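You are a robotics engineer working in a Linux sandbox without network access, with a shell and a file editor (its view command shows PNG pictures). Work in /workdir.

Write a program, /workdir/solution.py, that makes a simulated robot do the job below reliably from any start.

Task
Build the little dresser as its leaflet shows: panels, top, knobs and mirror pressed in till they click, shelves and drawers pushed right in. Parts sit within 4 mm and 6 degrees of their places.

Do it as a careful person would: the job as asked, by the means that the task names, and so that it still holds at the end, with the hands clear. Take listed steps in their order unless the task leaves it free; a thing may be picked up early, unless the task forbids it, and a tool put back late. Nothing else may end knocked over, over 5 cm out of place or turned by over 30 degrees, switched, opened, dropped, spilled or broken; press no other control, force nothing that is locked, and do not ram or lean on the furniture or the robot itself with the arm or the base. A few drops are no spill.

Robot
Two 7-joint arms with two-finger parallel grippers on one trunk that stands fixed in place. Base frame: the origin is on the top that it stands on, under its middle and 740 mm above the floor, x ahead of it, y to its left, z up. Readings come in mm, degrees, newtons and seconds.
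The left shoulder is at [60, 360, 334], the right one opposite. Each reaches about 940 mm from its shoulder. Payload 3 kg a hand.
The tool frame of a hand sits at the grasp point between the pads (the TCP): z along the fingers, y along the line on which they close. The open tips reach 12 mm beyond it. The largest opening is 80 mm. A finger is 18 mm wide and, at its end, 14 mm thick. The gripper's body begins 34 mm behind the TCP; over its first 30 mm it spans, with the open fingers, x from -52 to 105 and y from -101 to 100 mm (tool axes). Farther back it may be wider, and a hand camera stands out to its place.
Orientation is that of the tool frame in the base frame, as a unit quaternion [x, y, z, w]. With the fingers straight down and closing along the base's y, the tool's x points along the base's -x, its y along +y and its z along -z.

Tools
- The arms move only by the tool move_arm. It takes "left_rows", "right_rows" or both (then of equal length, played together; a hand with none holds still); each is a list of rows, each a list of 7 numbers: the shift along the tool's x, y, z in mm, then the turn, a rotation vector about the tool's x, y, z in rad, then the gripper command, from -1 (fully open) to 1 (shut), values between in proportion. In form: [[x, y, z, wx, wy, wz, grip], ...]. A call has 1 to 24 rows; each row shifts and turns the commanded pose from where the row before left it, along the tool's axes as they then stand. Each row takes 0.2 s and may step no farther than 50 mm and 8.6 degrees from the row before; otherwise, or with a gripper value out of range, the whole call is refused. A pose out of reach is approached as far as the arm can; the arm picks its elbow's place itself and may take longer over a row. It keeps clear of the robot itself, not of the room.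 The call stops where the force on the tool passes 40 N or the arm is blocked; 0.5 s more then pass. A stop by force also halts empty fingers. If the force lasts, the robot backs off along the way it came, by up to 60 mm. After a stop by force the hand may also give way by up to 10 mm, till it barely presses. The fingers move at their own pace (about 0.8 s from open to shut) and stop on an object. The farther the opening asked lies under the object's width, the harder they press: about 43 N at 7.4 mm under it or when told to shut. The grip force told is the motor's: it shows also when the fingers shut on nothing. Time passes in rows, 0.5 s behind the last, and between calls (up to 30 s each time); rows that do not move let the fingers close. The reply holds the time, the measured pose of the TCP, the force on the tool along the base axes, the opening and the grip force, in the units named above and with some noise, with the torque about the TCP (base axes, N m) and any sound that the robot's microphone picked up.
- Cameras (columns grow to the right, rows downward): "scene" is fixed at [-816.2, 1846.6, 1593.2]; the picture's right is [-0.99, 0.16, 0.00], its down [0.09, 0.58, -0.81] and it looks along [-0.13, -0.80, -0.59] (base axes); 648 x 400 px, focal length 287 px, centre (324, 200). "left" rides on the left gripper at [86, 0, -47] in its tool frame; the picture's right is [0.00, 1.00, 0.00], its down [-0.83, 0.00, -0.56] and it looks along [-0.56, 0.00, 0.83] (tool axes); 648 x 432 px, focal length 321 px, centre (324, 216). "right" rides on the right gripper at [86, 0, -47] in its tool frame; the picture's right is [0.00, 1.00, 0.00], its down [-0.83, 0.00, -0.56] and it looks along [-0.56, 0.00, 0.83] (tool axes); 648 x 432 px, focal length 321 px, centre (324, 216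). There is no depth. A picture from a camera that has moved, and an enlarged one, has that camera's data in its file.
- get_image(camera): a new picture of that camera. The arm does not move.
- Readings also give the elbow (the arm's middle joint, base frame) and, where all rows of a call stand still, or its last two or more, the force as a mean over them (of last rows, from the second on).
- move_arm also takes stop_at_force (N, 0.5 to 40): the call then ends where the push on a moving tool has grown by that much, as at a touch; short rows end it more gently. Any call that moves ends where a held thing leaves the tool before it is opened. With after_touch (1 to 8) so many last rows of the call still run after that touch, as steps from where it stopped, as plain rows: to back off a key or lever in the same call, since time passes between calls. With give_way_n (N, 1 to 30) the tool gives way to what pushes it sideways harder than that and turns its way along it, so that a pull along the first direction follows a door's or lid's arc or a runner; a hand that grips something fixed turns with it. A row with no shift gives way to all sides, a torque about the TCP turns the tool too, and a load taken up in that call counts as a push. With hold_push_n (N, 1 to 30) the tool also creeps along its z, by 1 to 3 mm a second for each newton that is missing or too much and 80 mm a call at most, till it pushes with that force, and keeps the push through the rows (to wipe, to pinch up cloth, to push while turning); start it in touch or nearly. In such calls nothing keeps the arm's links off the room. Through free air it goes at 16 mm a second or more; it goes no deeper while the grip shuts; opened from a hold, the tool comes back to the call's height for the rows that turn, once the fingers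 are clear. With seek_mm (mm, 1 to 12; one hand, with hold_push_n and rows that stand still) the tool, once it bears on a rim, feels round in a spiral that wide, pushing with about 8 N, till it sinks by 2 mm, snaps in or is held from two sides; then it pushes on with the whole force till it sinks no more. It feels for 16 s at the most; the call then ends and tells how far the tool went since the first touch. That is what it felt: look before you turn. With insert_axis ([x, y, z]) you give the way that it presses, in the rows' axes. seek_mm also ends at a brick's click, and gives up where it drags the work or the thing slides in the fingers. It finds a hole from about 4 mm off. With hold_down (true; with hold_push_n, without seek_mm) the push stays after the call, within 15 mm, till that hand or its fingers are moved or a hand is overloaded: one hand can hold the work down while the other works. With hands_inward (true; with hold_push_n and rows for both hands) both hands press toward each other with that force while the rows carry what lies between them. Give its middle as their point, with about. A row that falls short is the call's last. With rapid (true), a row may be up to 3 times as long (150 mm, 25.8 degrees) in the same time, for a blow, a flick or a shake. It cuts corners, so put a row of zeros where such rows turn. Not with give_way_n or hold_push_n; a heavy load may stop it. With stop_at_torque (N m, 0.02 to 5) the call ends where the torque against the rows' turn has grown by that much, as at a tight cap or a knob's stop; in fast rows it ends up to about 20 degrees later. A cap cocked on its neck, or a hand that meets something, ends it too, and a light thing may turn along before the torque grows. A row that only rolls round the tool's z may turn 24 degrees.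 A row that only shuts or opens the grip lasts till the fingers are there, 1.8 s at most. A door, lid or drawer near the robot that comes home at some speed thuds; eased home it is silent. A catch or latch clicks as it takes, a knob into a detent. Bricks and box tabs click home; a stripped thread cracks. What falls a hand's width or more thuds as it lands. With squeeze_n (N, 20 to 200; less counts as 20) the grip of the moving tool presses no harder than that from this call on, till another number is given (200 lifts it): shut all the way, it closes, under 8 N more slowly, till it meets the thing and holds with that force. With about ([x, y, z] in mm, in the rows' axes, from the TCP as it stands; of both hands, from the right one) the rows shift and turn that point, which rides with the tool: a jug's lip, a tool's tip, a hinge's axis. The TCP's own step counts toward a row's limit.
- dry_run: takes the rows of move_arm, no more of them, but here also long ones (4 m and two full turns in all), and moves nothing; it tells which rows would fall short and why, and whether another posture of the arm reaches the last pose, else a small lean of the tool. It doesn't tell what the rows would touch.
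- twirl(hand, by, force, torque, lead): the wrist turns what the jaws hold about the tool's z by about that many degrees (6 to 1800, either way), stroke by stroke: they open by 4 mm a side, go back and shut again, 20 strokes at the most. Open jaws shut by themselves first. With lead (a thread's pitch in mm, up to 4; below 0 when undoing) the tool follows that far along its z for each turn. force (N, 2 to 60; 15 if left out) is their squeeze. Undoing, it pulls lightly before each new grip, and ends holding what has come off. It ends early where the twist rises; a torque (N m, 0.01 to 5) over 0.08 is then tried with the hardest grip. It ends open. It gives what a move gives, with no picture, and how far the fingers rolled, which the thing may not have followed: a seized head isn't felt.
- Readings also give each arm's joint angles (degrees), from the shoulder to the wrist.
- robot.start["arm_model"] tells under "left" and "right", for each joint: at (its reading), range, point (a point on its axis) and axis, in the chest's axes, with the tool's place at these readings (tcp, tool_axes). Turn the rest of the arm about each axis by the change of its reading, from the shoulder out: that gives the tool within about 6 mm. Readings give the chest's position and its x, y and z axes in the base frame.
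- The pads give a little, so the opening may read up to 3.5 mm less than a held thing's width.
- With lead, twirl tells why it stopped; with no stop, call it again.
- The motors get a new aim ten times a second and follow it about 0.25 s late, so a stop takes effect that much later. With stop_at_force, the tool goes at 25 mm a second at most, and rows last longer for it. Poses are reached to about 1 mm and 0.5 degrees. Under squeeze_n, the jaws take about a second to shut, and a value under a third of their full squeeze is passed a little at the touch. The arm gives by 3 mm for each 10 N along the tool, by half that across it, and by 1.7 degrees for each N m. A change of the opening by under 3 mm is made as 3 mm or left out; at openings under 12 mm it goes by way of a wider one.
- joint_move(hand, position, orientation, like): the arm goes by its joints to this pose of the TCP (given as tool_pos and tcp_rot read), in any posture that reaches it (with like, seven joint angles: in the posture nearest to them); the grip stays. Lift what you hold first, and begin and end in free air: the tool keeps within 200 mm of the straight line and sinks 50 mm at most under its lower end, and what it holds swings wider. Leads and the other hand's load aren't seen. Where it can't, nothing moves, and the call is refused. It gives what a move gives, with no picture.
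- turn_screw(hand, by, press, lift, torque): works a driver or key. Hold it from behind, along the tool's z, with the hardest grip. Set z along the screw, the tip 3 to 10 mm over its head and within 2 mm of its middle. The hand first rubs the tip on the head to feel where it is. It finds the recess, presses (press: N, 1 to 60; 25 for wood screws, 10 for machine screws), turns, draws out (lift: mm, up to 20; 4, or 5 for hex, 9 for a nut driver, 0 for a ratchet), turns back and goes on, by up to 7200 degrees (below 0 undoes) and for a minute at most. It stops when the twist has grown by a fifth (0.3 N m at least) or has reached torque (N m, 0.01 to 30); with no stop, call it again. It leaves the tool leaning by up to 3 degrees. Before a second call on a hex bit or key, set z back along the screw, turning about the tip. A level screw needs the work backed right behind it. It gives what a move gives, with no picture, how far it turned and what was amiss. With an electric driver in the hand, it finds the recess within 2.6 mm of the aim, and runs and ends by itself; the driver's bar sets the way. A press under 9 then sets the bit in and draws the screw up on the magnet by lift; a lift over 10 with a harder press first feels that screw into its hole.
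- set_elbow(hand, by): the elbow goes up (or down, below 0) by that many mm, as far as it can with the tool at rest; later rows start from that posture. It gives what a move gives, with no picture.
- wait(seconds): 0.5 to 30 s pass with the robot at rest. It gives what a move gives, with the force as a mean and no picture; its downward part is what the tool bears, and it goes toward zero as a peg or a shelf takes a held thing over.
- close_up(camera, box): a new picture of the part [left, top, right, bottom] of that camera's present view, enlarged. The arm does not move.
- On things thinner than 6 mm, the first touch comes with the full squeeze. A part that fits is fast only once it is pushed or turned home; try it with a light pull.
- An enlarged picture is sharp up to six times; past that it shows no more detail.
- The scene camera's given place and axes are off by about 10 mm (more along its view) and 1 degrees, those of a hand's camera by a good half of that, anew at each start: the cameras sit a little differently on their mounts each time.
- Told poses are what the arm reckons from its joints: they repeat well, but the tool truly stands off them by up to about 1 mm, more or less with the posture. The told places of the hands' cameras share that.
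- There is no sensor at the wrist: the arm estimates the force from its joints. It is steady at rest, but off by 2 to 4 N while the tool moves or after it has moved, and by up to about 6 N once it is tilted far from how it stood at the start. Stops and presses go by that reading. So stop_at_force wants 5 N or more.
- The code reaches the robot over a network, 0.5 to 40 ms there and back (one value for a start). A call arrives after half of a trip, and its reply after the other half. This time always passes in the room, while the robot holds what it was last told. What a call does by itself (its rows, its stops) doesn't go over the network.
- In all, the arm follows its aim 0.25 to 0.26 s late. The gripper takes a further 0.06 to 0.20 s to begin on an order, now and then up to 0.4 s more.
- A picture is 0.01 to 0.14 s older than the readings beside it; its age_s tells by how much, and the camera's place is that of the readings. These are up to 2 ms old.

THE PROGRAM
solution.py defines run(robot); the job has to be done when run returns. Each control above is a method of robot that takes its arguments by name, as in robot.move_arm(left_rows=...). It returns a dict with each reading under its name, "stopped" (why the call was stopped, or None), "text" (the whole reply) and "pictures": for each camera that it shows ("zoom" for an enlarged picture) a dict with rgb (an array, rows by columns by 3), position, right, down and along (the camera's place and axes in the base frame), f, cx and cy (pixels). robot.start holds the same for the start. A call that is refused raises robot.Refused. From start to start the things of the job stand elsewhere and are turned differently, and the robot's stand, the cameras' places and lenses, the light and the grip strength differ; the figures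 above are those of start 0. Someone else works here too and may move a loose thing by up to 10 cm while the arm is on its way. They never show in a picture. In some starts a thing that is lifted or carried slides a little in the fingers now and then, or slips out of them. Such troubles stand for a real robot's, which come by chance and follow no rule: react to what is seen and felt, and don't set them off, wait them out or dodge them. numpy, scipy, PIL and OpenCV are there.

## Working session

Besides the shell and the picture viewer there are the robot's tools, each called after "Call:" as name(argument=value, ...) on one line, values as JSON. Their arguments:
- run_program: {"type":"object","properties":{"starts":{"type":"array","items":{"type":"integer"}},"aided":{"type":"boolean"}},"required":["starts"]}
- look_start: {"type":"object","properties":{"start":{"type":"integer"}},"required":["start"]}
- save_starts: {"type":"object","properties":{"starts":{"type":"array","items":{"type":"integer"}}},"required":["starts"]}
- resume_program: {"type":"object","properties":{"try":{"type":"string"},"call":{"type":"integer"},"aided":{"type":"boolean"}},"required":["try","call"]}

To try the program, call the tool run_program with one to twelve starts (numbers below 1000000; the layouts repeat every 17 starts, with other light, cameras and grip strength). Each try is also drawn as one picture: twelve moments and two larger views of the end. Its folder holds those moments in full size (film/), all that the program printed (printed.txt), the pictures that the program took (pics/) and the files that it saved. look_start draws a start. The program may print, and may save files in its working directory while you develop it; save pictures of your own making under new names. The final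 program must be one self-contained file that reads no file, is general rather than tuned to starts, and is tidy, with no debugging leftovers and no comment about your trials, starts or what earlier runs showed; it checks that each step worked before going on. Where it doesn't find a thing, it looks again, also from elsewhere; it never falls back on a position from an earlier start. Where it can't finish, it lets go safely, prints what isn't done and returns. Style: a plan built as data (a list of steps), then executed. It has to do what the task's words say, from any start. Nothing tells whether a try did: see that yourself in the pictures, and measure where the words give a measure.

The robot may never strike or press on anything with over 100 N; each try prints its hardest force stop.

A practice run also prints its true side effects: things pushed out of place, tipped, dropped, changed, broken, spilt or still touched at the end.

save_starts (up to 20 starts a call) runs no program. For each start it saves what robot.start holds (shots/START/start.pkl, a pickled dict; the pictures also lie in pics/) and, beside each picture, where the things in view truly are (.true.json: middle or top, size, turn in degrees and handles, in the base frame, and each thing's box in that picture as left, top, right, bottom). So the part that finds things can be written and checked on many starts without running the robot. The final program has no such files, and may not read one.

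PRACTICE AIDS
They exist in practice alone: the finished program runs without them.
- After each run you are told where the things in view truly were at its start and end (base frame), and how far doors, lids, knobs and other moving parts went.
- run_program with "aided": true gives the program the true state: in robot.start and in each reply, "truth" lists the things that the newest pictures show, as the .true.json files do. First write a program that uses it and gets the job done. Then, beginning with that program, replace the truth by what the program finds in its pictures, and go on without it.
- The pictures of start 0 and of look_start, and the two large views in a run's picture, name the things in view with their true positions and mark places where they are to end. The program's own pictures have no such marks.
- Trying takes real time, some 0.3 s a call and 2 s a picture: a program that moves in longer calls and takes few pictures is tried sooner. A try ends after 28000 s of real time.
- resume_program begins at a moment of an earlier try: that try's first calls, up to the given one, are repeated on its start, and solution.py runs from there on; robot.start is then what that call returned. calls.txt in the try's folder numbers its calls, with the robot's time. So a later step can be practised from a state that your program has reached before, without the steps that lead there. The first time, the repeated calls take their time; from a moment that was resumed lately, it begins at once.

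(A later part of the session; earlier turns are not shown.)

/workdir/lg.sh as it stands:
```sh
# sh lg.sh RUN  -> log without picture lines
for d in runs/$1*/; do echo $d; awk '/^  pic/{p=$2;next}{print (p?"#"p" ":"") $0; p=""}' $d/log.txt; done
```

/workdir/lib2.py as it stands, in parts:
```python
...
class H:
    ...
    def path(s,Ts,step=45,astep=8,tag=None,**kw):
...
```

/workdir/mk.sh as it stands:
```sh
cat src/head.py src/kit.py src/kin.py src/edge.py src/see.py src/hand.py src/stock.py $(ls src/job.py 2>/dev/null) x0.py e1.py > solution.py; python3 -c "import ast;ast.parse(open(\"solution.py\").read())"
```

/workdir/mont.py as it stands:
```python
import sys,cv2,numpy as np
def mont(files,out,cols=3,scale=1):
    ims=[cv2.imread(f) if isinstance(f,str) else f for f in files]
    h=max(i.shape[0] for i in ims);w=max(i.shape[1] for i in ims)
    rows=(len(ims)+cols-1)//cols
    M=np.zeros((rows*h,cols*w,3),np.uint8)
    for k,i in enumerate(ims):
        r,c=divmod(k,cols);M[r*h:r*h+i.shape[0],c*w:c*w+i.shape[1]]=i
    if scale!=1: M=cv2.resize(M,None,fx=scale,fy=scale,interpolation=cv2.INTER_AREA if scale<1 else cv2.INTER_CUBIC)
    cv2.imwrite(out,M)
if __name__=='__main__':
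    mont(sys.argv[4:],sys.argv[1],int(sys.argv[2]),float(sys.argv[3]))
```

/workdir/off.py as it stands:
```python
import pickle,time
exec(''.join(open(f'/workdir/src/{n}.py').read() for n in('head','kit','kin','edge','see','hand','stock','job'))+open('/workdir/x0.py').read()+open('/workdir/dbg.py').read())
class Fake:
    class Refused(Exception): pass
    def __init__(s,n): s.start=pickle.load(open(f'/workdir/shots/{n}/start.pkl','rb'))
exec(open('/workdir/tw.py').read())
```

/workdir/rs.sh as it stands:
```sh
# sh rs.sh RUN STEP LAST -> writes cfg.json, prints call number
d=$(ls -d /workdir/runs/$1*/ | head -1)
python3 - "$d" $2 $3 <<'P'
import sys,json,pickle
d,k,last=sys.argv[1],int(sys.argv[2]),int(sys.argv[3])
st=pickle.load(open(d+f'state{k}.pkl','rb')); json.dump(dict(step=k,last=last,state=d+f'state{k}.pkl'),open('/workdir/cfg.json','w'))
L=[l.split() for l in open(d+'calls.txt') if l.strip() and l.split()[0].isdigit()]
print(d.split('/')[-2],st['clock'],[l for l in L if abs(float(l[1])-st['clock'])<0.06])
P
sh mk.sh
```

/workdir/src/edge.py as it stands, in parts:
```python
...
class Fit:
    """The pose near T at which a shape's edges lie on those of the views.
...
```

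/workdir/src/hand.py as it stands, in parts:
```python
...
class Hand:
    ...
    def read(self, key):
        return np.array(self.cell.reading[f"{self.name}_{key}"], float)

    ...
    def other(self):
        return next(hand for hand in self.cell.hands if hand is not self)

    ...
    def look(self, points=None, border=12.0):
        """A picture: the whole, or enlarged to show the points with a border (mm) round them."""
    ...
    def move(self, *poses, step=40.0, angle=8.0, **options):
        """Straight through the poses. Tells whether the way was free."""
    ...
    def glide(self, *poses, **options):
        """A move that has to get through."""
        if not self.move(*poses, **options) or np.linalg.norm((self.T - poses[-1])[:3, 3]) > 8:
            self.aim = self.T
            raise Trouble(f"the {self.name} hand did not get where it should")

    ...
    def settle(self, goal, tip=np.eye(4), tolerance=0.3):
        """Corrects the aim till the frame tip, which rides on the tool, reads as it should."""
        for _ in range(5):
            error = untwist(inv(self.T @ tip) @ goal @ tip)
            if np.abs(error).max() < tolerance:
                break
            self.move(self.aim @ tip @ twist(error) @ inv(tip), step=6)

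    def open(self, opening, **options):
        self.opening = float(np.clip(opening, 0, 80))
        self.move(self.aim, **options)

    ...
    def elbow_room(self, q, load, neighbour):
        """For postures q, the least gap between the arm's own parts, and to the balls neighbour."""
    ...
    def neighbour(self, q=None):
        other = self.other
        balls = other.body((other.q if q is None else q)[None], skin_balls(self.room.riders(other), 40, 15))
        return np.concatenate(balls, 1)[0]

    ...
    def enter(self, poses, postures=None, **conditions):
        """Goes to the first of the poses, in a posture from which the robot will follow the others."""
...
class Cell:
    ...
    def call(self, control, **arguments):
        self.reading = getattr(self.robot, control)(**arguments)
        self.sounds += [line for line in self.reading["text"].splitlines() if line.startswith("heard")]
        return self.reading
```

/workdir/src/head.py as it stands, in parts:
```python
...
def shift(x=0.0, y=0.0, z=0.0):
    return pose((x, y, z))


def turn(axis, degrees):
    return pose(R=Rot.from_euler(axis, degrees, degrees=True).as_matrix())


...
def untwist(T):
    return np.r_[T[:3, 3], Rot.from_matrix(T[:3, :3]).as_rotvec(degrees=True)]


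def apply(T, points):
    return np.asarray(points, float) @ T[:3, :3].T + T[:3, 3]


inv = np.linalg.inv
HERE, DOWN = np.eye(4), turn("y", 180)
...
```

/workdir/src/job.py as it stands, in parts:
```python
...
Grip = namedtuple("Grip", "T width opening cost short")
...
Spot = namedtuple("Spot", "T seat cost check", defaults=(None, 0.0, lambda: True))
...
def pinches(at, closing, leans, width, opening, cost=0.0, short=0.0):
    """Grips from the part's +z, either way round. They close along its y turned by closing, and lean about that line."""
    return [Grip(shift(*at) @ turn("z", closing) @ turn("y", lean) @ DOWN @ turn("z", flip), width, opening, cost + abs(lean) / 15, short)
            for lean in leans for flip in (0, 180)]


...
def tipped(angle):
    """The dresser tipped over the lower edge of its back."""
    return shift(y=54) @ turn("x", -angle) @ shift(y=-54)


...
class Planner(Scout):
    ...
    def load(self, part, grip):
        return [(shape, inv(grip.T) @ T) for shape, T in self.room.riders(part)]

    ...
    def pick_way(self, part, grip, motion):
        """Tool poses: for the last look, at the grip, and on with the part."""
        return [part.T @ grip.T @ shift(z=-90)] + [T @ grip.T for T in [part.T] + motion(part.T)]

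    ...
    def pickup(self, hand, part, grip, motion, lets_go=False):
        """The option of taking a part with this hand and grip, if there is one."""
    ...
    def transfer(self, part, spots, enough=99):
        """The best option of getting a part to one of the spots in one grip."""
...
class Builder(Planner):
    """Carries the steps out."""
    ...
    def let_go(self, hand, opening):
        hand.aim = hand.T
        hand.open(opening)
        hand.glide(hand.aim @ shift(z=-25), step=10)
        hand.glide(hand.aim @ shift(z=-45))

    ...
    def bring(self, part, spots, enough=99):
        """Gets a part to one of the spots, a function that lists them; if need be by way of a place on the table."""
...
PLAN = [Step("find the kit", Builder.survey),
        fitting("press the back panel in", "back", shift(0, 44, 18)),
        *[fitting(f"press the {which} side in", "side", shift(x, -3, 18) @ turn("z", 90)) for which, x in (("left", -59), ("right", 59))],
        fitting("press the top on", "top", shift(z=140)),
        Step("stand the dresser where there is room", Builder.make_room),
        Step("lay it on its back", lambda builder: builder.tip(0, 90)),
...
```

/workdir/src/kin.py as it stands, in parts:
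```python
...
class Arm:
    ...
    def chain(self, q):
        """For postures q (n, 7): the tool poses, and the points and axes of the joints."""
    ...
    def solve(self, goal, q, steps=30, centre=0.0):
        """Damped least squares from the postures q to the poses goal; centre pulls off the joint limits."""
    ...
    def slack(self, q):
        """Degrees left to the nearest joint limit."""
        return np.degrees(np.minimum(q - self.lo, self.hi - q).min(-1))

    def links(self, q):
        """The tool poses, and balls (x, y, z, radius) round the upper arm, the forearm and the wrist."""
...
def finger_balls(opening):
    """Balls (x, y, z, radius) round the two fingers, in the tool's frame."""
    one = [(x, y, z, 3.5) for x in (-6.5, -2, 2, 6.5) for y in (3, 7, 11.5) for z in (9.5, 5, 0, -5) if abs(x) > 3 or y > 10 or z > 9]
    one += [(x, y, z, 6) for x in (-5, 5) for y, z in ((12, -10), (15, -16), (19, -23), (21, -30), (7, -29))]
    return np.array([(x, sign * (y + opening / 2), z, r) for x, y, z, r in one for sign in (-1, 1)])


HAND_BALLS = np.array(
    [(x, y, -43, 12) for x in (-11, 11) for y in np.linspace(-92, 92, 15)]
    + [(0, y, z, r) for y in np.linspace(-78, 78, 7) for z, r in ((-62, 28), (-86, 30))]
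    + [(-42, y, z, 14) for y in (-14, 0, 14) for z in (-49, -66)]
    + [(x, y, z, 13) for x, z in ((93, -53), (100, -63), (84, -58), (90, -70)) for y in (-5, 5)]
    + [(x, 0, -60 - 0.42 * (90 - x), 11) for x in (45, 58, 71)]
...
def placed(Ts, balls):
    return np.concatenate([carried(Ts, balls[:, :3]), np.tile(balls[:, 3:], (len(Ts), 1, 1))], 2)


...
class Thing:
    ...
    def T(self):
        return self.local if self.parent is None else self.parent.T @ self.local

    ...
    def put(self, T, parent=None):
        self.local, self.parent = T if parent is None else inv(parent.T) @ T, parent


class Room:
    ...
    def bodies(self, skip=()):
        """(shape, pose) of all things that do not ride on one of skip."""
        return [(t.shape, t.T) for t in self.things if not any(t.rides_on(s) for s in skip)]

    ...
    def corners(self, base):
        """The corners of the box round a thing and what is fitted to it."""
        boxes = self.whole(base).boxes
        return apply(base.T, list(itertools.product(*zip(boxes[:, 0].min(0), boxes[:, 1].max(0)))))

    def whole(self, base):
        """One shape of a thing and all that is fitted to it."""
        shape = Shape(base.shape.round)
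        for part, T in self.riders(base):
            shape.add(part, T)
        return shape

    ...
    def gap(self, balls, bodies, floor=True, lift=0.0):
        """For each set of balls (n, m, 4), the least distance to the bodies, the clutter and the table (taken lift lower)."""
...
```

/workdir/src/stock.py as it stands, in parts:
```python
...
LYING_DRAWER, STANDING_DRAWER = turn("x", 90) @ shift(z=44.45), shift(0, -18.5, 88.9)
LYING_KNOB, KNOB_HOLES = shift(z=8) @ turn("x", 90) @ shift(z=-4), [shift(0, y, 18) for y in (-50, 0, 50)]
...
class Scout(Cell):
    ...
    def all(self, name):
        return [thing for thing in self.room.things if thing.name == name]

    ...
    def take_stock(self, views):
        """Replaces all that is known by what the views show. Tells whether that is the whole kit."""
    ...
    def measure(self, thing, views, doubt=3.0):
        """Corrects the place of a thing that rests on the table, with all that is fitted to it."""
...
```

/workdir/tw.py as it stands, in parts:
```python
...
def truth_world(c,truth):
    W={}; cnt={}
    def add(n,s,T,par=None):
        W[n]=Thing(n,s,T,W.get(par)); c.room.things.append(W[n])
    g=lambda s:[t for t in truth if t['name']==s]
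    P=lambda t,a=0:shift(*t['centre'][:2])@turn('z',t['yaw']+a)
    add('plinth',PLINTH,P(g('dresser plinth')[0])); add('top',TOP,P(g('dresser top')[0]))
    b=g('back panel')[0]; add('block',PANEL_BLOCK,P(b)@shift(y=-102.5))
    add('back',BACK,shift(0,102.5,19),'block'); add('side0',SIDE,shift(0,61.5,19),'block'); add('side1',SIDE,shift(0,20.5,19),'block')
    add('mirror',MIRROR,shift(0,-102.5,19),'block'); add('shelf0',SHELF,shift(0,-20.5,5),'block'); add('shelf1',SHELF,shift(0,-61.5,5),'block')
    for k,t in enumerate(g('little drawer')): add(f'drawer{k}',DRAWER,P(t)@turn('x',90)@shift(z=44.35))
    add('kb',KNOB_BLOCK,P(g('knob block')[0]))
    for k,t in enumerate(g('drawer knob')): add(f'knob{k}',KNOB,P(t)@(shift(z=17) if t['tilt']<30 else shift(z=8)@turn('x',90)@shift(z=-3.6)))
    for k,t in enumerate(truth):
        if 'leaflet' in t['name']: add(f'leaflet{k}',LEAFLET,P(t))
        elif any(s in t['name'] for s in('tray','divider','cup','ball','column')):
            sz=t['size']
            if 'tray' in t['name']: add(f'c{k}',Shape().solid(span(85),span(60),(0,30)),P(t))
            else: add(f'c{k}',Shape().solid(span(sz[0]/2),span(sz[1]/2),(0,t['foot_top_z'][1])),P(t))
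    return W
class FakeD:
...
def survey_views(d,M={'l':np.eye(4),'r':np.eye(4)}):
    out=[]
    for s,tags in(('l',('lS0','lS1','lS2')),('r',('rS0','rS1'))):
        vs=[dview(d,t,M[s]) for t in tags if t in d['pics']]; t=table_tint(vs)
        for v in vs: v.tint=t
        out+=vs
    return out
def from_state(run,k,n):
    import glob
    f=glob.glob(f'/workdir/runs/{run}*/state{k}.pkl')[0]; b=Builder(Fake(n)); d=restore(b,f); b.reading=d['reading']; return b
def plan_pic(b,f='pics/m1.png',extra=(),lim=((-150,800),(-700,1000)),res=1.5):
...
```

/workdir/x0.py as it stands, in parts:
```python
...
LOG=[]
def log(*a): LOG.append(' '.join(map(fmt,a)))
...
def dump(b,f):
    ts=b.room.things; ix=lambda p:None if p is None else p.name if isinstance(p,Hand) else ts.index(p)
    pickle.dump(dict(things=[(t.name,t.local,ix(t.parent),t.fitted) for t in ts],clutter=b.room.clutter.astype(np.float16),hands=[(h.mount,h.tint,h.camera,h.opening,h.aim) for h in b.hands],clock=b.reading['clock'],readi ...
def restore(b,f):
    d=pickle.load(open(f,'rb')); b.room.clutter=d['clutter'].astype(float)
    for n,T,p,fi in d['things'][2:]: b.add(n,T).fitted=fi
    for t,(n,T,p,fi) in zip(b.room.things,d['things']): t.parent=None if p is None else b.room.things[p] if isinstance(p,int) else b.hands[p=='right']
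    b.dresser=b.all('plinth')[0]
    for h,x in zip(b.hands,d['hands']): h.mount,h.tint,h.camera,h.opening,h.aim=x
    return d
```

```bash
cd /workdir && cat vd.py | head -20; cat > mkrooms.py <<'E'
exec(open('off.py').read())
cal=pickle.load(open('cal.pkl','rb'))
for n in range(16):
    f=FakeD(n); b=Builder(f); d=f.d
    vs=survey_views(d,{s:cal.get((n,s),np.eye(4)) for s in 'lr'}); ok=b.take_stock(vs)
    tr=d['truth']; kb=b.all('knob block')[0]
    for t in tr:
        if t['name']=='drawer knob': b.add('knob',shift(*t['centre'][:2])@turn('z',t['yaw'])@(shift(z=18) if t['tilt']<30 else LYING_KNOB))
    for dr in b.all('drawer'):
        t=min((t for t in tr if t['name']=='little drawer'),key=lambda t:np.linalg.norm(np.array(t['centre'][:2])-dr.T[:2,3]))
        dr.put(shift(*t['centre'][:2])@turn('z',t['yaw'])@LYING_DRAWER)
    os_=__import__('os'); os_.makedirs('rooms',exist_ok=True); dump(b,f'rooms/{n}.pkl'); print(n,ok,len(b.all('knob')),untwist(b.dresser.T)[[0,1,5]])
E
timeout 550 python3 mkrooms.py
cat >> tw.py <<'E'
def room(n,upto=0):
    b=Builder(Fake(n)); restore(b,f'/workdir/rooms/{n}.pkl')
    for h in b.hands: b.reading[h.name+'_joint angles']=np.degrees(h.rest).tolist()
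    for st in PLAN[:upto]:
        if st.part: p=next(p for p in b.all(st.part) if not p.fitted); p.local,p.parent,p.fitted=st.seat,b.dresser,True
    return b
E
python3 - <<'E'
exec(open('off.py').read())
from mont import mont
mont([plan_pic(room(n,5),None,res=3.4,lim=((-100,800),(-650,1000))) for n in range(16)],'pics/m1.png',4,1)
E
```

```text
import pickle,sys,glob
from mont import mont
def data(n):
    f=sorted(glob.glob(f'/workdir/runs/*_start{n}/data.pkl'))[-1]; return pickle.load(open(f,'rb'))
if __name__=='__main__':
    ims=[]
    for n in sys.argv[1].split(','):
        d=data(n); ims+=[d['pics'][t]['rgb'][...,::-1] for t in sys.argv[4:] if t in d['pics']]
    mont(ims,'pics/m1.png',int(sys.argv[2]),float(sys.argv[3]))
0 True 3 [428.26  21.22 160.88]
1 True 3 [408.06  26.93 -28.04]
2 True 3 [300.45  78.99   0.88]
3 True 3 [229.42  89.13 -98.41]
4 False 3 [339.35 461.82 150.52]
5 True 3 [320.03 146.58 -28.7 ]
6 True 3 [ 281.63  136.96 -120.69]
7 True 3 [243.41 123.64  43.98]
8 True 3 [373.27  94.59  28.42]
9 True 3 [245.11  52.78 -58.76]
10 True 3 [394.62  31.98 -24.22]
11 True 3 [426.    91.34 172.76]
12 True 3 [ 308.92   28.09 -176.02]
13 True 3 [ 429.42   78.73 -165.13]
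14 True 3 [397.12  52.44  29.  ]
15 True 3 [283.09  77.4  -69.19]
```

View /workdir/pics/m1.png

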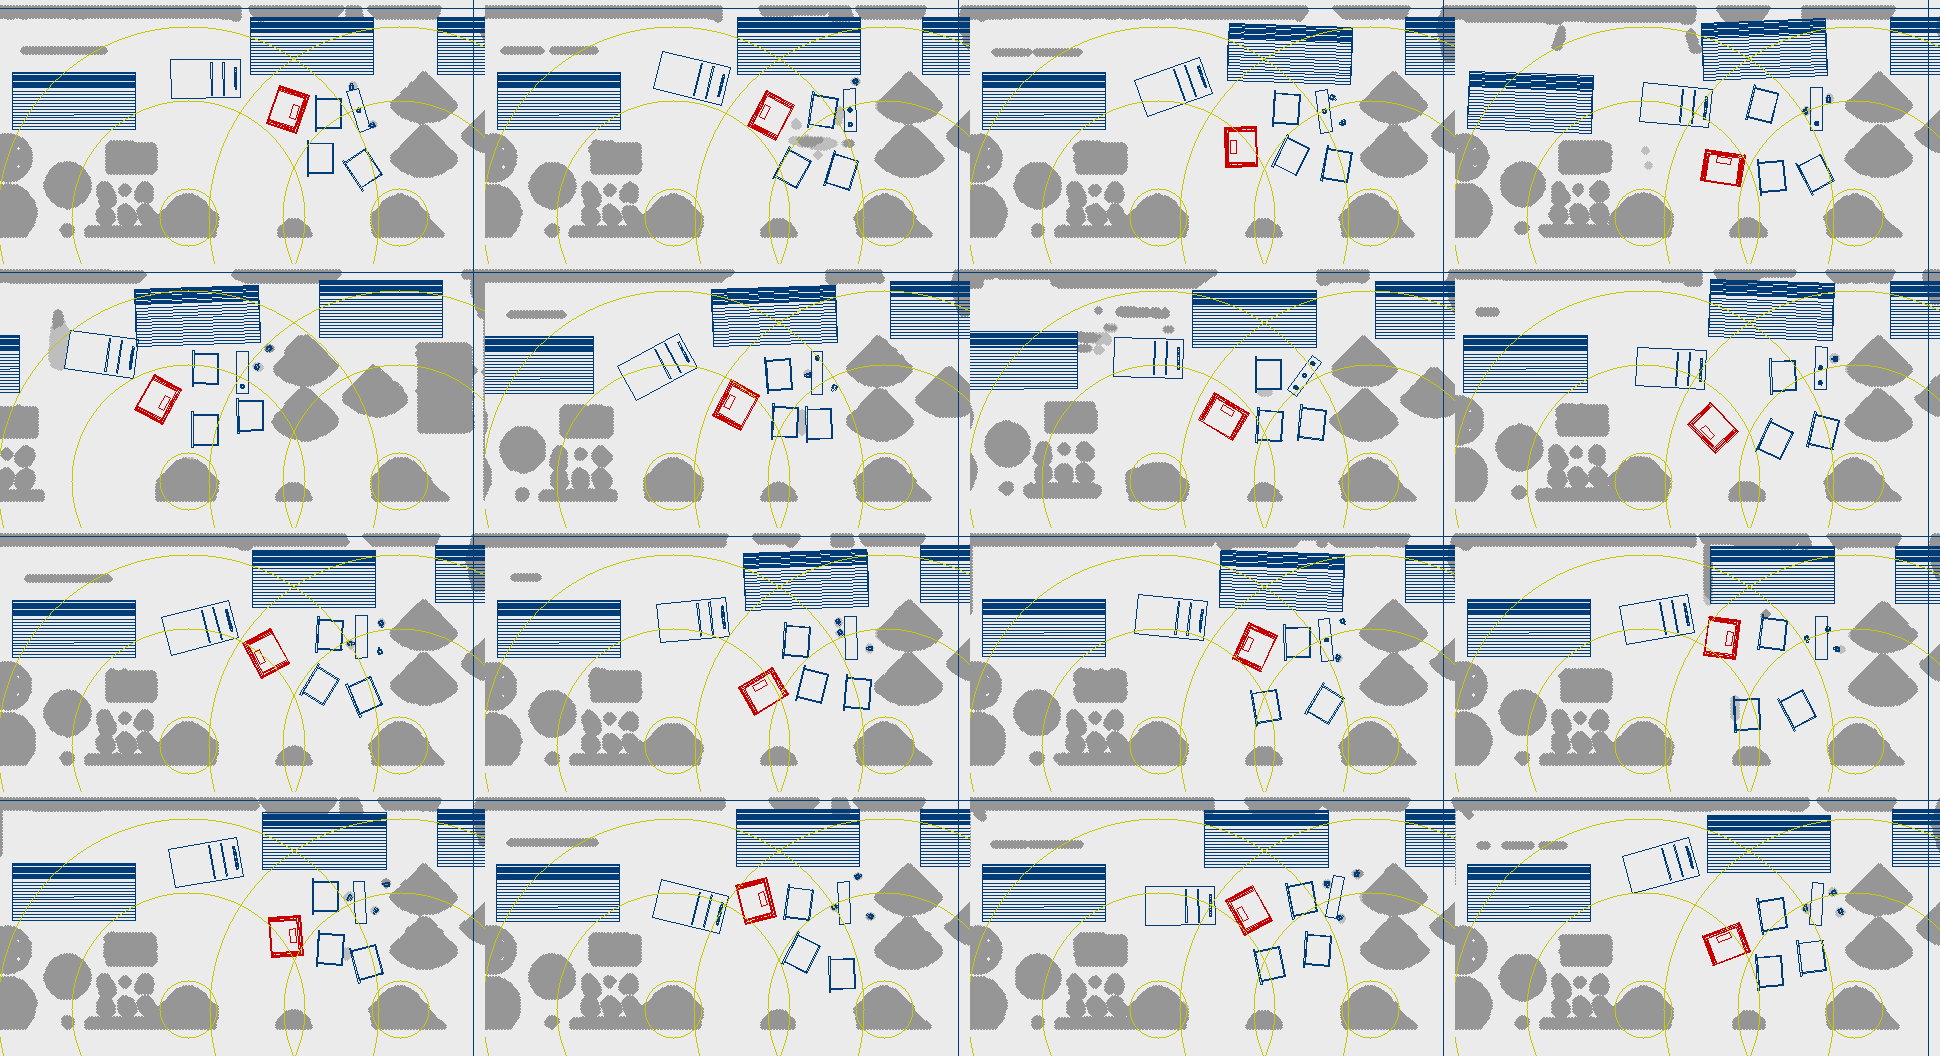

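```bash
cd /workdir && cat > t2.py <<'E'
exec(open('off.py').read())
import sys
def screen(h,Ts,rel,skip):
    """Ts (N,4,4), rel list of tool poses in the part frame -> spare per candidate"""
    arm=h.arm; S=5; N=len(Ts); idx=np.repeat(np.arange(N),S)
    goal=Ts[idx]@rel[-1]; seeds=h.rng.uniform(arm.lo,arm.hi,(len(idx),7))
    seeds[:,0]=np.arctan2(*(goal[:,:2,3]-arm.points[0,:2]).T[::-1])*arm.axes[0,2]+h.rng.uniform(-1.3,1.3,len(idx))
    q,good=arm.solve(goal,seeds,28,0.3); spare=np.full(len(idx),45.); nb=h.neighbour(h.other.rest); bodies=h.room.bodies([h,*skip])
    for k,R in enumerate(rel[::-1]):
        if k:
            q2,good=arm.solve(Ts[idx]@R,q,7); good&=np.abs(q2-q).max(1)<0.8; q=q2
        good&=arm.slack(q)>4
        q,idx,spare=q[good],idx[good],spare[good]
        if not len(q): break
        s=np.concatenate([np.minimum(h.room.gap(np.concatenate(arm.links(c)[2:],1),bodies)-8,h.elbow_room(c,np.empty((0,4)),nb)-10) for c in np.array_split(q,1+len(q)//500)])
        spare=np.minimum(spare,s); good=spare>0
        q,idx,spare=q[good],idx[good],spare[good]
        if not len(q): break
    out=np.zeros(N); np.maximum.at(out,idx,spare); return out
def cands(b,lean):
    part=b.dresser
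    places=np.array([(x,y,a) for x in range(60,620,20) for y in range(-560,960,20) for a in range(0,360,15)],float)
    ground=b.room.ground([part]); c,s=np.cos(np.radians(places[:,2])),np.sin(np.radians(places[:,2])); spare=np.full(len(places),45.)
    for u,v in itertools.product(np.linspace(-68,68,6),np.linspace(-66,222,14)):
        k=spare>7; spare[k]=np.minimum(spare[k],ground(np.c_[places[:,0]+c*u-s*v,places[:,1]+s*u+c*v,0*c][k]))
    places=places[spare>7]; Ts=np.array([shift(x,y)@turn('z',a) for x,y,a in places]); n0=len(Ts)
    G=shift(z=140)@[g for g in pinches((0,24,28),90,[lean,-lean],46,62) if g.T[1,2]>0 and g.T[1,0]<0][0].T
    rel=[G@shift(z=-90)]+[tipped(a)@G for a in np.linspace(0,90,7)]+[tipped(90)@G@shift(z=-70)]
    balls=np.vstack([HAND_BALLS,finger_balls(62)[::5]]); ok=np.ones(len(Ts),bool)
    for R in rel[-2:]+rel[:-2]:
        k=np.flatnonzero(ok); ok[k]=np.concatenate([b.room.gap(placed(Ts[c]@R,balls),b.room.bodies([part]),lift=5)>4 for c in np.array_split(k,1+len(k)//500)])
    return places[ok],Ts[ok],rel,n0
if __name__=='__main__':
  res={}
  for n in map(int,sys.argv[1].split(',')):
    b=room(n,5)
    for lean in (40,50):
        t=time.time(); P,Ts,rel,n0=cands(b,lean); o=[screen(h,Ts,rel,[b.dresser]) for h in b.hands]; res[n,lean]=(P,o)
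        print(n,lean,n0,len(P),[(x>0).sum() for x in o],[(x>15).sum() for x in o],round(time.time()-t,1),flush=True)
  pickle.dump(res,open(f'sites{sys.argv[1][0]}.pkl','wb'))
E
export OMP_NUM_THREADS=1 OPENBLAS_NUM_THREADS=1; (timeout 550 python3 t2.py 0,1,2,3,4,5,6,7 > a.txt &  timeout 550 python3 t2.py 8,9,10,11,12,13,14,15 > b.txt; wait); cat a.txt b.txt | sed 's/np.int64//g'
```

```text
0 40 1921 611 [(14), (1)] [(10), (0)] 2.4
0 50 1921 878 [(12), (5)] [(6), (0)] 3.2
1 40 1419 394 [(9), (0)] [(4), (0)] 1.6
1 50 1419 588 [(7), (3)] [(5), (0)] 2.3
2 40 1618 393 [(0), (0)] [(0), (0)] 1.7
2 50 1618 646 [(6), (0)] [(2), (0)] 2.5
3 40 327 9 [(0), (0)] [(0), (0)] 0.3
3 50 327 34 [(0), (0)] [(0), (0)] 0.4
4 40 1961 689 [(67), (0)] [(52), (0)] 2.6
4 50 1961 916 [(96), (0)] [(72), (0)] 3.5
5 40 1041 287 [(0), (0)] [(0), (0)] 1.2
5 50 1041 448 [(0), (0)] [(0), (0)] 1.7
6 40 1172 377 [(0), (0)] [(0), (0)] 1.6
6 50 1172 548 [(0), (1)] [(0), (0)] 2.0
7 40 824 210 [(0), (1)] [(0), (0)] 1.0
7 50 824 334 [(1), (2)] [(0), (0)] 1.4
8 40 1247 283 [(0), (0)] [(0), (0)] 1.4
8 50 1247 484 [(0), (4)] [(0), (0)] 2.0
9 40 1371 312 [(0), (0)] [(0), (0)] 1.3
9 50 1371 512 [(0), (0)] [(0), (0)] 2.0
10 40 810 204 [(0), (0)] [(0), (0)] 1.0
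10 50 810 321 [(0), (0)] [(0), (0)] 1.3
11 40 766 210 [(0), (0)] [(0), (0)] 1.0
11 50 766 347 [(0), (0)] [(0), (0)] 1.4
12 40 2674 835 [(34), (0)] [(25), (0)] 3.1
12 50 2674 1233 [(54), (3)] [(32), (0)] 4.6
13 40 445 63 [(0), (0)] [(0), (0)] 0.5
13 50 445 123 [(2), (3)] [(0), (1)] 0.7
14 40 215 26 [(0), (0)] [(0), (0)] 0.4
14 50 215 50 [(0), (0)] [(0), (0)] 0.4
15 40 1902 553 [(10), (0)] [(7), (0)] 2.2
15 50 1902 828 [(16), (0)] [(9), (0)] 3.2
```

```bash
cd /workdir && python3 - <<'E'
exec(open('off.py').read())
b=room(8,5); a=b.hands[0].arm; print(np.degrees(a.lo),np.degrees(a.hi)); print(a.chain(b.hands[0].rest[None])[0][0], a.links(b.hands[0].rest[None])[1:][2][0])
E
cat > t3.py <<'E'
exec(open('t2.py').read().split("def cands")[0])
def cands(b,lean,s,slip):
    part=b.dresser
    places=np.array([(x,y,a) for x in range(0,620,20) for y in range(-560,960,20) for a in range(0,360,15)],float)
    ground=b.room.ground([part]); c,sn=np.cos(np.radians(places[:,2])),np.sin(np.radians(places[:,2])); spare=np.full(len(places),45.)
    for u,v in itertools.product(np.linspace(-68,68,6),np.linspace(min(54,-66+198*(1-s)),222,14)):
        k=spare>7; spare[k]=np.minimum(spare[k],ground(np.c_[places[:,0]+c*u-sn*v,places[:,1]+sn*u+c*v,0*c][k]))
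    places=places[spare>7]; Ts=np.array([shift(x,y)@turn('z',a) for x,y,a in places]); n0=len(Ts)
    G=lambda l:shift(0,24,168)@turn('x',l)@DOWN@turn('z',90)
    assert G(40)[1,2]>0 and G(40)[1,0]<0,G(40)
    bo=lambda a:apply(tipped(a),(0,24,168))[1]
    rel=[shift(y=(1-s)*(222-bo(a)))@tipped(a)@G(lean-slip*(1-a/90)) for a in np.linspace(0,90,7)]
    rel=[rel[0]@shift(z=-70)]+rel+[rel[-1]@shift(z=-60)]
    balls=np.vstack([HAND_BALLS,finger_balls(62)[::5]]); ok=np.ones(len(Ts),bool)
    for R in rel[-2:]+rel[:-2]:
        k=np.flatnonzero(ok); ok[k]=np.concatenate([b.room.gap(placed(Ts[c]@R,balls),b.room.bodies([part]),lift=5)>4 for c in np.array_split(k,1+len(k)//500)])
    return places[ok],Ts[ok],rel,n0
if __name__=='__main__':
  for n in map(int,sys.argv[1].split(',')):
    b=room(n,5); out=[]
    for s,slip in ((0,0),(0.4,0),(1,50),(1,90),(0.4,50)):
        P,Ts,rel,n0=cands(b,50,s,slip); o=[screen(h,Ts,rel,[b.dresser]) for h in b.hands]
        out.append('%4d %3d/%-3d'%(len(P),(o[0]>5).sum(),(o[1]>5).sum()))
    print('%2d'%n,' | '.join(out),flush=True)
E
export OMP_NUM_THREADS=1 OPENBLAS_NUM_THREADS=1; (timeout 550 python3 t3.py 0,2,3,5,6,7 > a.txt &  timeout 550 python3 t3.py 8,9,10,11,13,14 > b.txt; wait); cat a.txt b.txt
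```

```text
[-164.  -99. -164.    6. -164.  -33. -209.] [164.  99. 164. 174. 164. 179. 119.]
[[ -1.    -0.     0.09 289.65]
 [ -0.     1.    -0.   360.09]
 [ -0.09  -0.    -1.   638.63]
 [  0.     0.     0.     1.  ]] [[183.92 288.07 837.2   54.  ]
 [183.89 360.07 837.2   54.  ]
 [183.85 432.07 837.2   54.  ]
 [227.75 360.09 841.02  52.  ]
 [273.1  360.1  827.9   50.  ]
 [268.74 360.1  877.71  50.  ]]Traceback (most recent call last):
  File "/workdir/t3.py", line 22, in <module>
    P,Ts,rel,n0=cands(b,50,s,slip); o=[screen(h,Ts,rel,[b.dresser]) for h in b.hands]
                ~~~~~^^^^^^^^^^^^^
  File "/workdir/t3.py", line 10, in cands
    assert G(40)[1,2]>0 and G(40)[1,0]<0,G(40)
           ^^^^^^^^^^^^^^^^^^^^^^^^^^^^^
AssertionError: [[ -0.     1.     0.     0.  ]
 [  0.77   0.     0.64  24.  ]
 [  0.64   0.    -0.77 168.  ]
 [  0.     0.     0.     1.  ]]
Traceback (most recent call last):
  File "/workdir/t3.py", line 22, in <module>
    P,Ts,rel,n0=cands(b,50,s,slip); o=[screen(h,Ts,rel,[b.dresser]) for h in b.hands]
                ~~~~~^^^^^^^^^^^^^
  File "/workdir/t3.py", line 10, in cands
    assert G(40)[1,2]>0 and G(40)[1,0]<0,G(40)
           ^^^^^^^^^^^^^^^^^^^^^^^^^^^^^
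AssertionError: [[ -0.     1.     0.     0.  ]
 [  0.77   0.     0.64  24.  ]
 [  0.64   0.    -0.77 168.  ]
 [  0.     0.     0.     1.  ]]
```

```bash
cd /workdir && sed -i "s/DOWN@turn('z',90)/DOWN@turn('z',-90)/" t3.py; export OMP_NUM_THREADS=1 OPENBLAS_NUM_THREADS=1; (timeout 550 python3 t3.py 0,2,3,5,6,7 > a.txt &  timeout 550 python3 t3.py 8,9,10,11,13,14 > b.txt; wait); cat a.txt b.txt
```

```text
 0 2520 147/218 | 2504 140/136 |  893  67/136 |  893 324/290 | 2510 463/603
 2 2112  93/174 | 2089  92/103 |  656  18/67  |  655 197/189 | 2096 341/462
 3  625   3/20  |  618   1/10  |   34   0/1   |   34  19/16  |  618  41/71 
 5 1465  33/90  | 1444  33/33  |  453   1/15  |  454  78/71  | 1445 113/227
 6 1578  31/74  | 1550  29/34  |  548   0/23  |  549  75/80  | 1554  82/183
 7 1161  35/65  | 1141  27/31  |  328   5/24  |  328  91/79  | 1149 150/169
 8 1661  84/132 | 1634  63/89  |  483  17/43  |  483 179/151 | 1641 290/349
 9 1832  45/123 | 1810  48/74  |  510   9/53  |  511 142/140 | 1811 240/362
10 1108  56/63  | 1089  42/39  |  328   7/22  |  328 110/95  | 1094 137/173
11 1183  55/85  | 1172  55/32  |  342   5/24  |  342 117/83  | 1172 165/215
13  651  22/28  |  634  15/28  |  121   3/15  |  122  46/39  |  647  80/100
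14  408  16/11  |  398  11/9   |   48   0/0   |   48   5/3   |  402  24/20 
```

```bash
cd /workdir && cat > e1.py <<'E'
import os,json,traceback,signal
def _alarm(*a): raise RuntimeError('too slow')
def run(robot):
    cfg=json.load(open('/workdir/cfg.json')); b=Builder(robot); first=0; k=-1
    if robot.start['clock']>1: first=cfg['step']; restore(b,cfg['state'])
    try:
        for k,step in list(enumerate(PLAN))[first:cfg.get('last',99)+1]:
            try: signal.signal(signal.SIGALRM,_alarm); signal.alarm(420)
            except ValueError: pass
            t=time.process_time(); log('==',k,step.words); step.action(b); dump(b,f'state{k+1}.pkl'); log('done',k,'clock',b.reading['clock'],'cpu',time.process_time()-t); flush()
        if os.path.exists('/workdir/exp.py'): exec(open('/workdir/exp.py').read(),globals()|{'b':b})
    except Trouble as e: log('TROUBLE',e); print('TROUBLE',k,e)
    except Exception: print(traceback.format_exc()[-900:])
    try: signal.alarm(0)
    except ValueError: pass
    flush()
def flush(): open('log.txt','w').write('\n'.join(LOG))
E
cat > t4.py <<'E'
exec(open('t3.py').read().split("if __name__")[0])
b=from_state('026',5,8)
P,Ts,rel,n0=cands(b,50,0,0); o=[screen(h,Ts,rel,[b.dresser]) for h in b.hands]
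for h,x in zip(b.hands,o):
    for k in np.argsort(-x)[:6]:
        U=Ts[k]@shift(y=198); t=b.transfer(b.dresser,[Spot(U)],1)
        print(h.name,P[k],round(x[k]),untwist(U)[[0,1,5]],t and (t.hand.name,round(t.cost,1)))
E
timeout 300 python3 t4.py
```

```text
left [560.  60.  90.] 37 [362.  60.  90.] ('right', np.float64(4.9))
left [540. 100. 105.] 37 [348.75  48.75 105.  ] ('right', np.float64(4.8))
left [540.  60.  90.] 37 [342.  60.  90.] ('left', np.float64(4.9))
left [540.  40.  90.] 37 [342.  40.  90.] ('left', np.float64(4.8))
left [540.  20.  90.] 37 [342.  20.  90.] ('left', np.float64(4.9))
left [480. 200. 135.] 37 [339.99  59.99 135.  ] ('right', np.float64(4.8))
right [560.  80.  90.] 37 [362.  80.  90.] ('right', np.float64(4.8))
right [560.  60.  90.] 37 [362.  60.  90.] ('left', np.float64(4.7))
right [560.  40.  90.] 37 [362.  40.  90.] ('left', np.float64(4.7))
right [540. 120. 105.] 37 [348.75  68.75 105.  ] ('right', np.float64(4.8))
right [540.  60.  90.] 37 [342.  60.  90.] ('right', np.float64(4.9))
right [540. 100.  90.] 37 [342. 100.  90.] ('right', np.float64(4.8))
```

```bash
cd /workdir && cat > exp.py <<'E'
d=b.dresser
b.bring(d,lambda:[Spot(shift(350,60)@turn('z',90))],1); dump(b,'state_x.pkl'); log('clock',b.reading['clock'])
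G=shift(0,24,168)@turn('x',50)@DOWN@turn('z',-90); grip=Grip(G,46,62,0,0)
bo=lambda a:apply(tipped(a),(0,24,168))[1]
def motion(T): return [shift(z=14)@T@shift(y=24-bo(a))@tipped(a) for a in np.linspace(0,90,7)]
opt=[b.pickup(h,d,grip,motion,True) for h in b.hands]; log([o and o.cost for o in opt]); opt=min(filter(None,opt),key=lambda o:o.cost); h=opt.hand
h.open(62); h.enter(b.pick_way(d,grip,motion),opt.postures); b.measure(d,[h.look(b.room.corners(d),20)]); T=d.T
h.glide(T@G@shift(z=-28)); h.settle(T@G@shift(z=-28)); h.glide(h.aim@shift(z=28),step=5,stop_at_force=10); h.open(0); d.local,d.parent=inv(G),h
def see(tag):
    v=h.look(); f=Fit(b.room.whole(d),d.T,[v],(1,.3,1,.3,3,.3),(),inv(d.local)); d.put(f.T,h); log(tag,f.score,untwist(d.local@G),h.read('ft_force'),h.read('moment'),h.width,h.read('grip_force'))
see('grip')
for a,P in zip(np.linspace(0,90,7),motion(T)): h.glide(P@G,step=8,angle=4); see(a)
b.call('wait',seconds=5); see('wait')
for n in (35,28,20):
    h.move(h.aim,h.aim,squeeze_n=n); b.call('wait',seconds=2); see(n)
h.move(shift(z=-14)@h.aim,step=3,stop_at_force=10); see('down'); b.let_go(h,62)
E
sh rs.sh 025 4 4
```

```text
025_start8 185.9 [['187', '185.9', 's', 'move_arm']]
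```

Call:
resume_program(try="025_start8", call=187)

```text
start 8: the program ran to its end; ended at 322 s after 135 calls; force stops 0; side effects: none; picture: runs/029_start8/film.png
truly, at the start (base frame, mm): dresser plinth middle [373.0, 94.0, 9.0], turned 28.0 degrees; slide-in shelf middle [465.0, 300.0, 49.0], turned 15.0 degrees; slide-in shelf middle [476.0, 261.0, 49.0], turned 15.0 degrees; little drawer middle [436.0, -121.0, 19.0], turned 177.0 degrees; little drawer middle [229.0, -240.0, 19.0], turned -157.0 degrees; back panel middle [434.0, 419.0, 80.0], turned 15.0 degrees; side panel middle [444.0, 380.0, 80.0], turned -75.0 degrees; side panel middle [455.0, 340.0, 80.0], turned -75.0 degrees; dresser top middle [262.0, 284.0, 14.0], turned -21.0 degrees; drawer knob middle [475.0, -296.0, 8.0], turned 109.0 degrees; round mirror middle [486.0, 221.0, 57.0], turned 15.0 degrees; dresser leaflet middle [628.0, -66.0, 133.0], turned -89.0 degrees; panel block middle [460.0, 320.0, 10.0], turned -75.0 degrees; knob block middle [430.0, -230.0, 9.0], turned -90.0 degrees; dish divider middle [265.0, 495.0, 35.0], turned -180.0 degrees; dish divider middle [265.0, 535.0, 35.0], turned -180.0 degrees
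truly, at the end (base frame, mm): dresser plinth middle [482.0, 63.0, 54.0], turned 90.0 degrees; slide-in shelf middle [465.0, 300.0, 49.0], turned 15.0 degrees; slide-in shelf middle [476.0, 261.0, 49.0], turned 15.0 degrees; little drawer middle [264.0, -89.0, 19.0], turned 149.0 degrees; little drawer middle [436.0, -121.0, 19.0], turned 177.0 degrees; little drawer middle [229.0, -240.0, 19.0], turned -157.0 degrees; back panel middle [413.0, 62.0, 10.0], turned 90.0 degrees; side panel middle [412.0, 121.0, 57.0], turned -90.0 degrees; side panel middle [413.0, 3.0, 57.0], turned -90.0 degrees; dresser top middle [337.0, 62.0, 54.0], turned 90.0 degrees; drawer knob middle [408.0, -192.0, 8.0], turned 178.0 degrees; drawer knob middle [475.0, -296.0, 8.0], turned 109.0 degrees; round mirror middle [486.0, 221.0, 57.0], turned 15.0 degrees; panel block middle [460.0, 320.0, 10.0], turned -75.0 degrees; knob block middle [430.0, -230.0, 9.0], turned -90.0 degrees; dresser leaflet middle [628.0, -66.0, 133.0], turned -89.0 degrees
```

```bash
cd /workdir && sh lg.sh 029 | tail -26
```

```text
  press 6.42 14.40 []
  press 6.32 16.70 []
  press 5.52 22.50 ['heard: snap']
in -0.25 ['heard: snap']
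done 4 clock 233.70 cpu 1.91
carry plinth left 4.83 [0.0 24.0 168.0 -127.3 -127.3 -0.0] [350.0 60.0 0.0 0.0 0.0 90.0]
#5 measure plinth 0.81 [0.1 -0.0 -0.2 0.0 -0.0 -0.4] [0.1 0.1 0.1]
grip plinth left 46.00 [-0.1 -0.0 0.5 -0.4 -0.1 -0.1]
#6 in hand plinth 0.74 [-0.4 -0.1 -0.1 0.4 -0.1 0.2]
set down [0.8 0.1 0.7 -0.1 -0.2 -0.3]
clock 271.20
[np.float64(3.9321143508660295), np.float64(2.299538306823896)]
#7 measure plinth 0.85 [-1.2 1.0 0.3 0.1 0.0 0.4] [0.2 0.1 0.2]
#8 grip 0.76 [0.8 0.1 -0.5 0.3 0.2 0.1] [1.6 0.2 -0.2] [0.0 0.1 0.0] 45.60 [37.0]
#9 0.00 0.76 [0.8 0.1 -0.6 0.4 0.2 0.1] [0.7 2.2 -6.1] [-0.2 0.3 0.0] 45.60 [37.3]
#10 15.00 0.77 [0.8 0.1 -0.6 0.4 0.2 0.2] [1.6 1.6 -5.9] [-0.1 0.3 0.1] 45.60 [37.1]
#11 30.00 0.80 [0.8 0.1 -0.5 0.4 0.0 0.2] [0.2 0.8 -5.3] [-0.0 0.3 0.2] 45.60 [36.6]
#12 45.00 0.79 [1.2 0.1 -0.3 0.3 -2.6 -0.1] [2.1 1.0 -4.4] [-0.2 0.5 0.1] 46.00 [37.3]
#13 60.00 0.70 [0.8 0.1 0.1 0.2 -7.4 -0.1] [2.4 0.4 0.1] [-0.1 0.4 0.2] 45.60 [36.8]
#14 75.00 0.74 [0.8 0.1 0.2 0.1 -7.3 -0.2] [1.3 0.5 3.0] [-0.3 0.3 0.1] 45.60 [37.1]
#15 90.00 0.75 [1.0 0.1 0.0 0.1 -6.2 -0.2] [0.8 -0.5 0.4] [-0.5 0.1 0.1] 45.60 [37.2]
#16 wait 0.74 [1.1 0.1 -0.2 0.0 -6.2 -0.2] [2.2 -0.1 0.0] [-0.4 0.1 0.1] 45.60 [37.1]
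#17 35 0.79 [0.7 0.0 0.4 0.0 -5.9 -0.2] [2.0 -0.3 0.0] [-0.5 0.1 0.1] 45.60 [37.3]
#18 28 0.77 [0.7 -0.0 0.4 0.0 -5.9 -0.2] [2.1 -0.2 -0.1] [-0.5 0.1 0.2] 45.60 [37.2]
#19 20 0.76 [0.7 -0.0 0.4 0.0 -5.9 -0.2] [2.2 0.5 -0.7] [-0.3 0.3 0.3] 46.00 [18.5]
#20 down 0.80 [1.0 -0.1 -0.1 0.0 -1.8 -0.2] [2.9 -2.5 -0.5] [-0.2 0.2 0.3] 46.00 [19.0]
```

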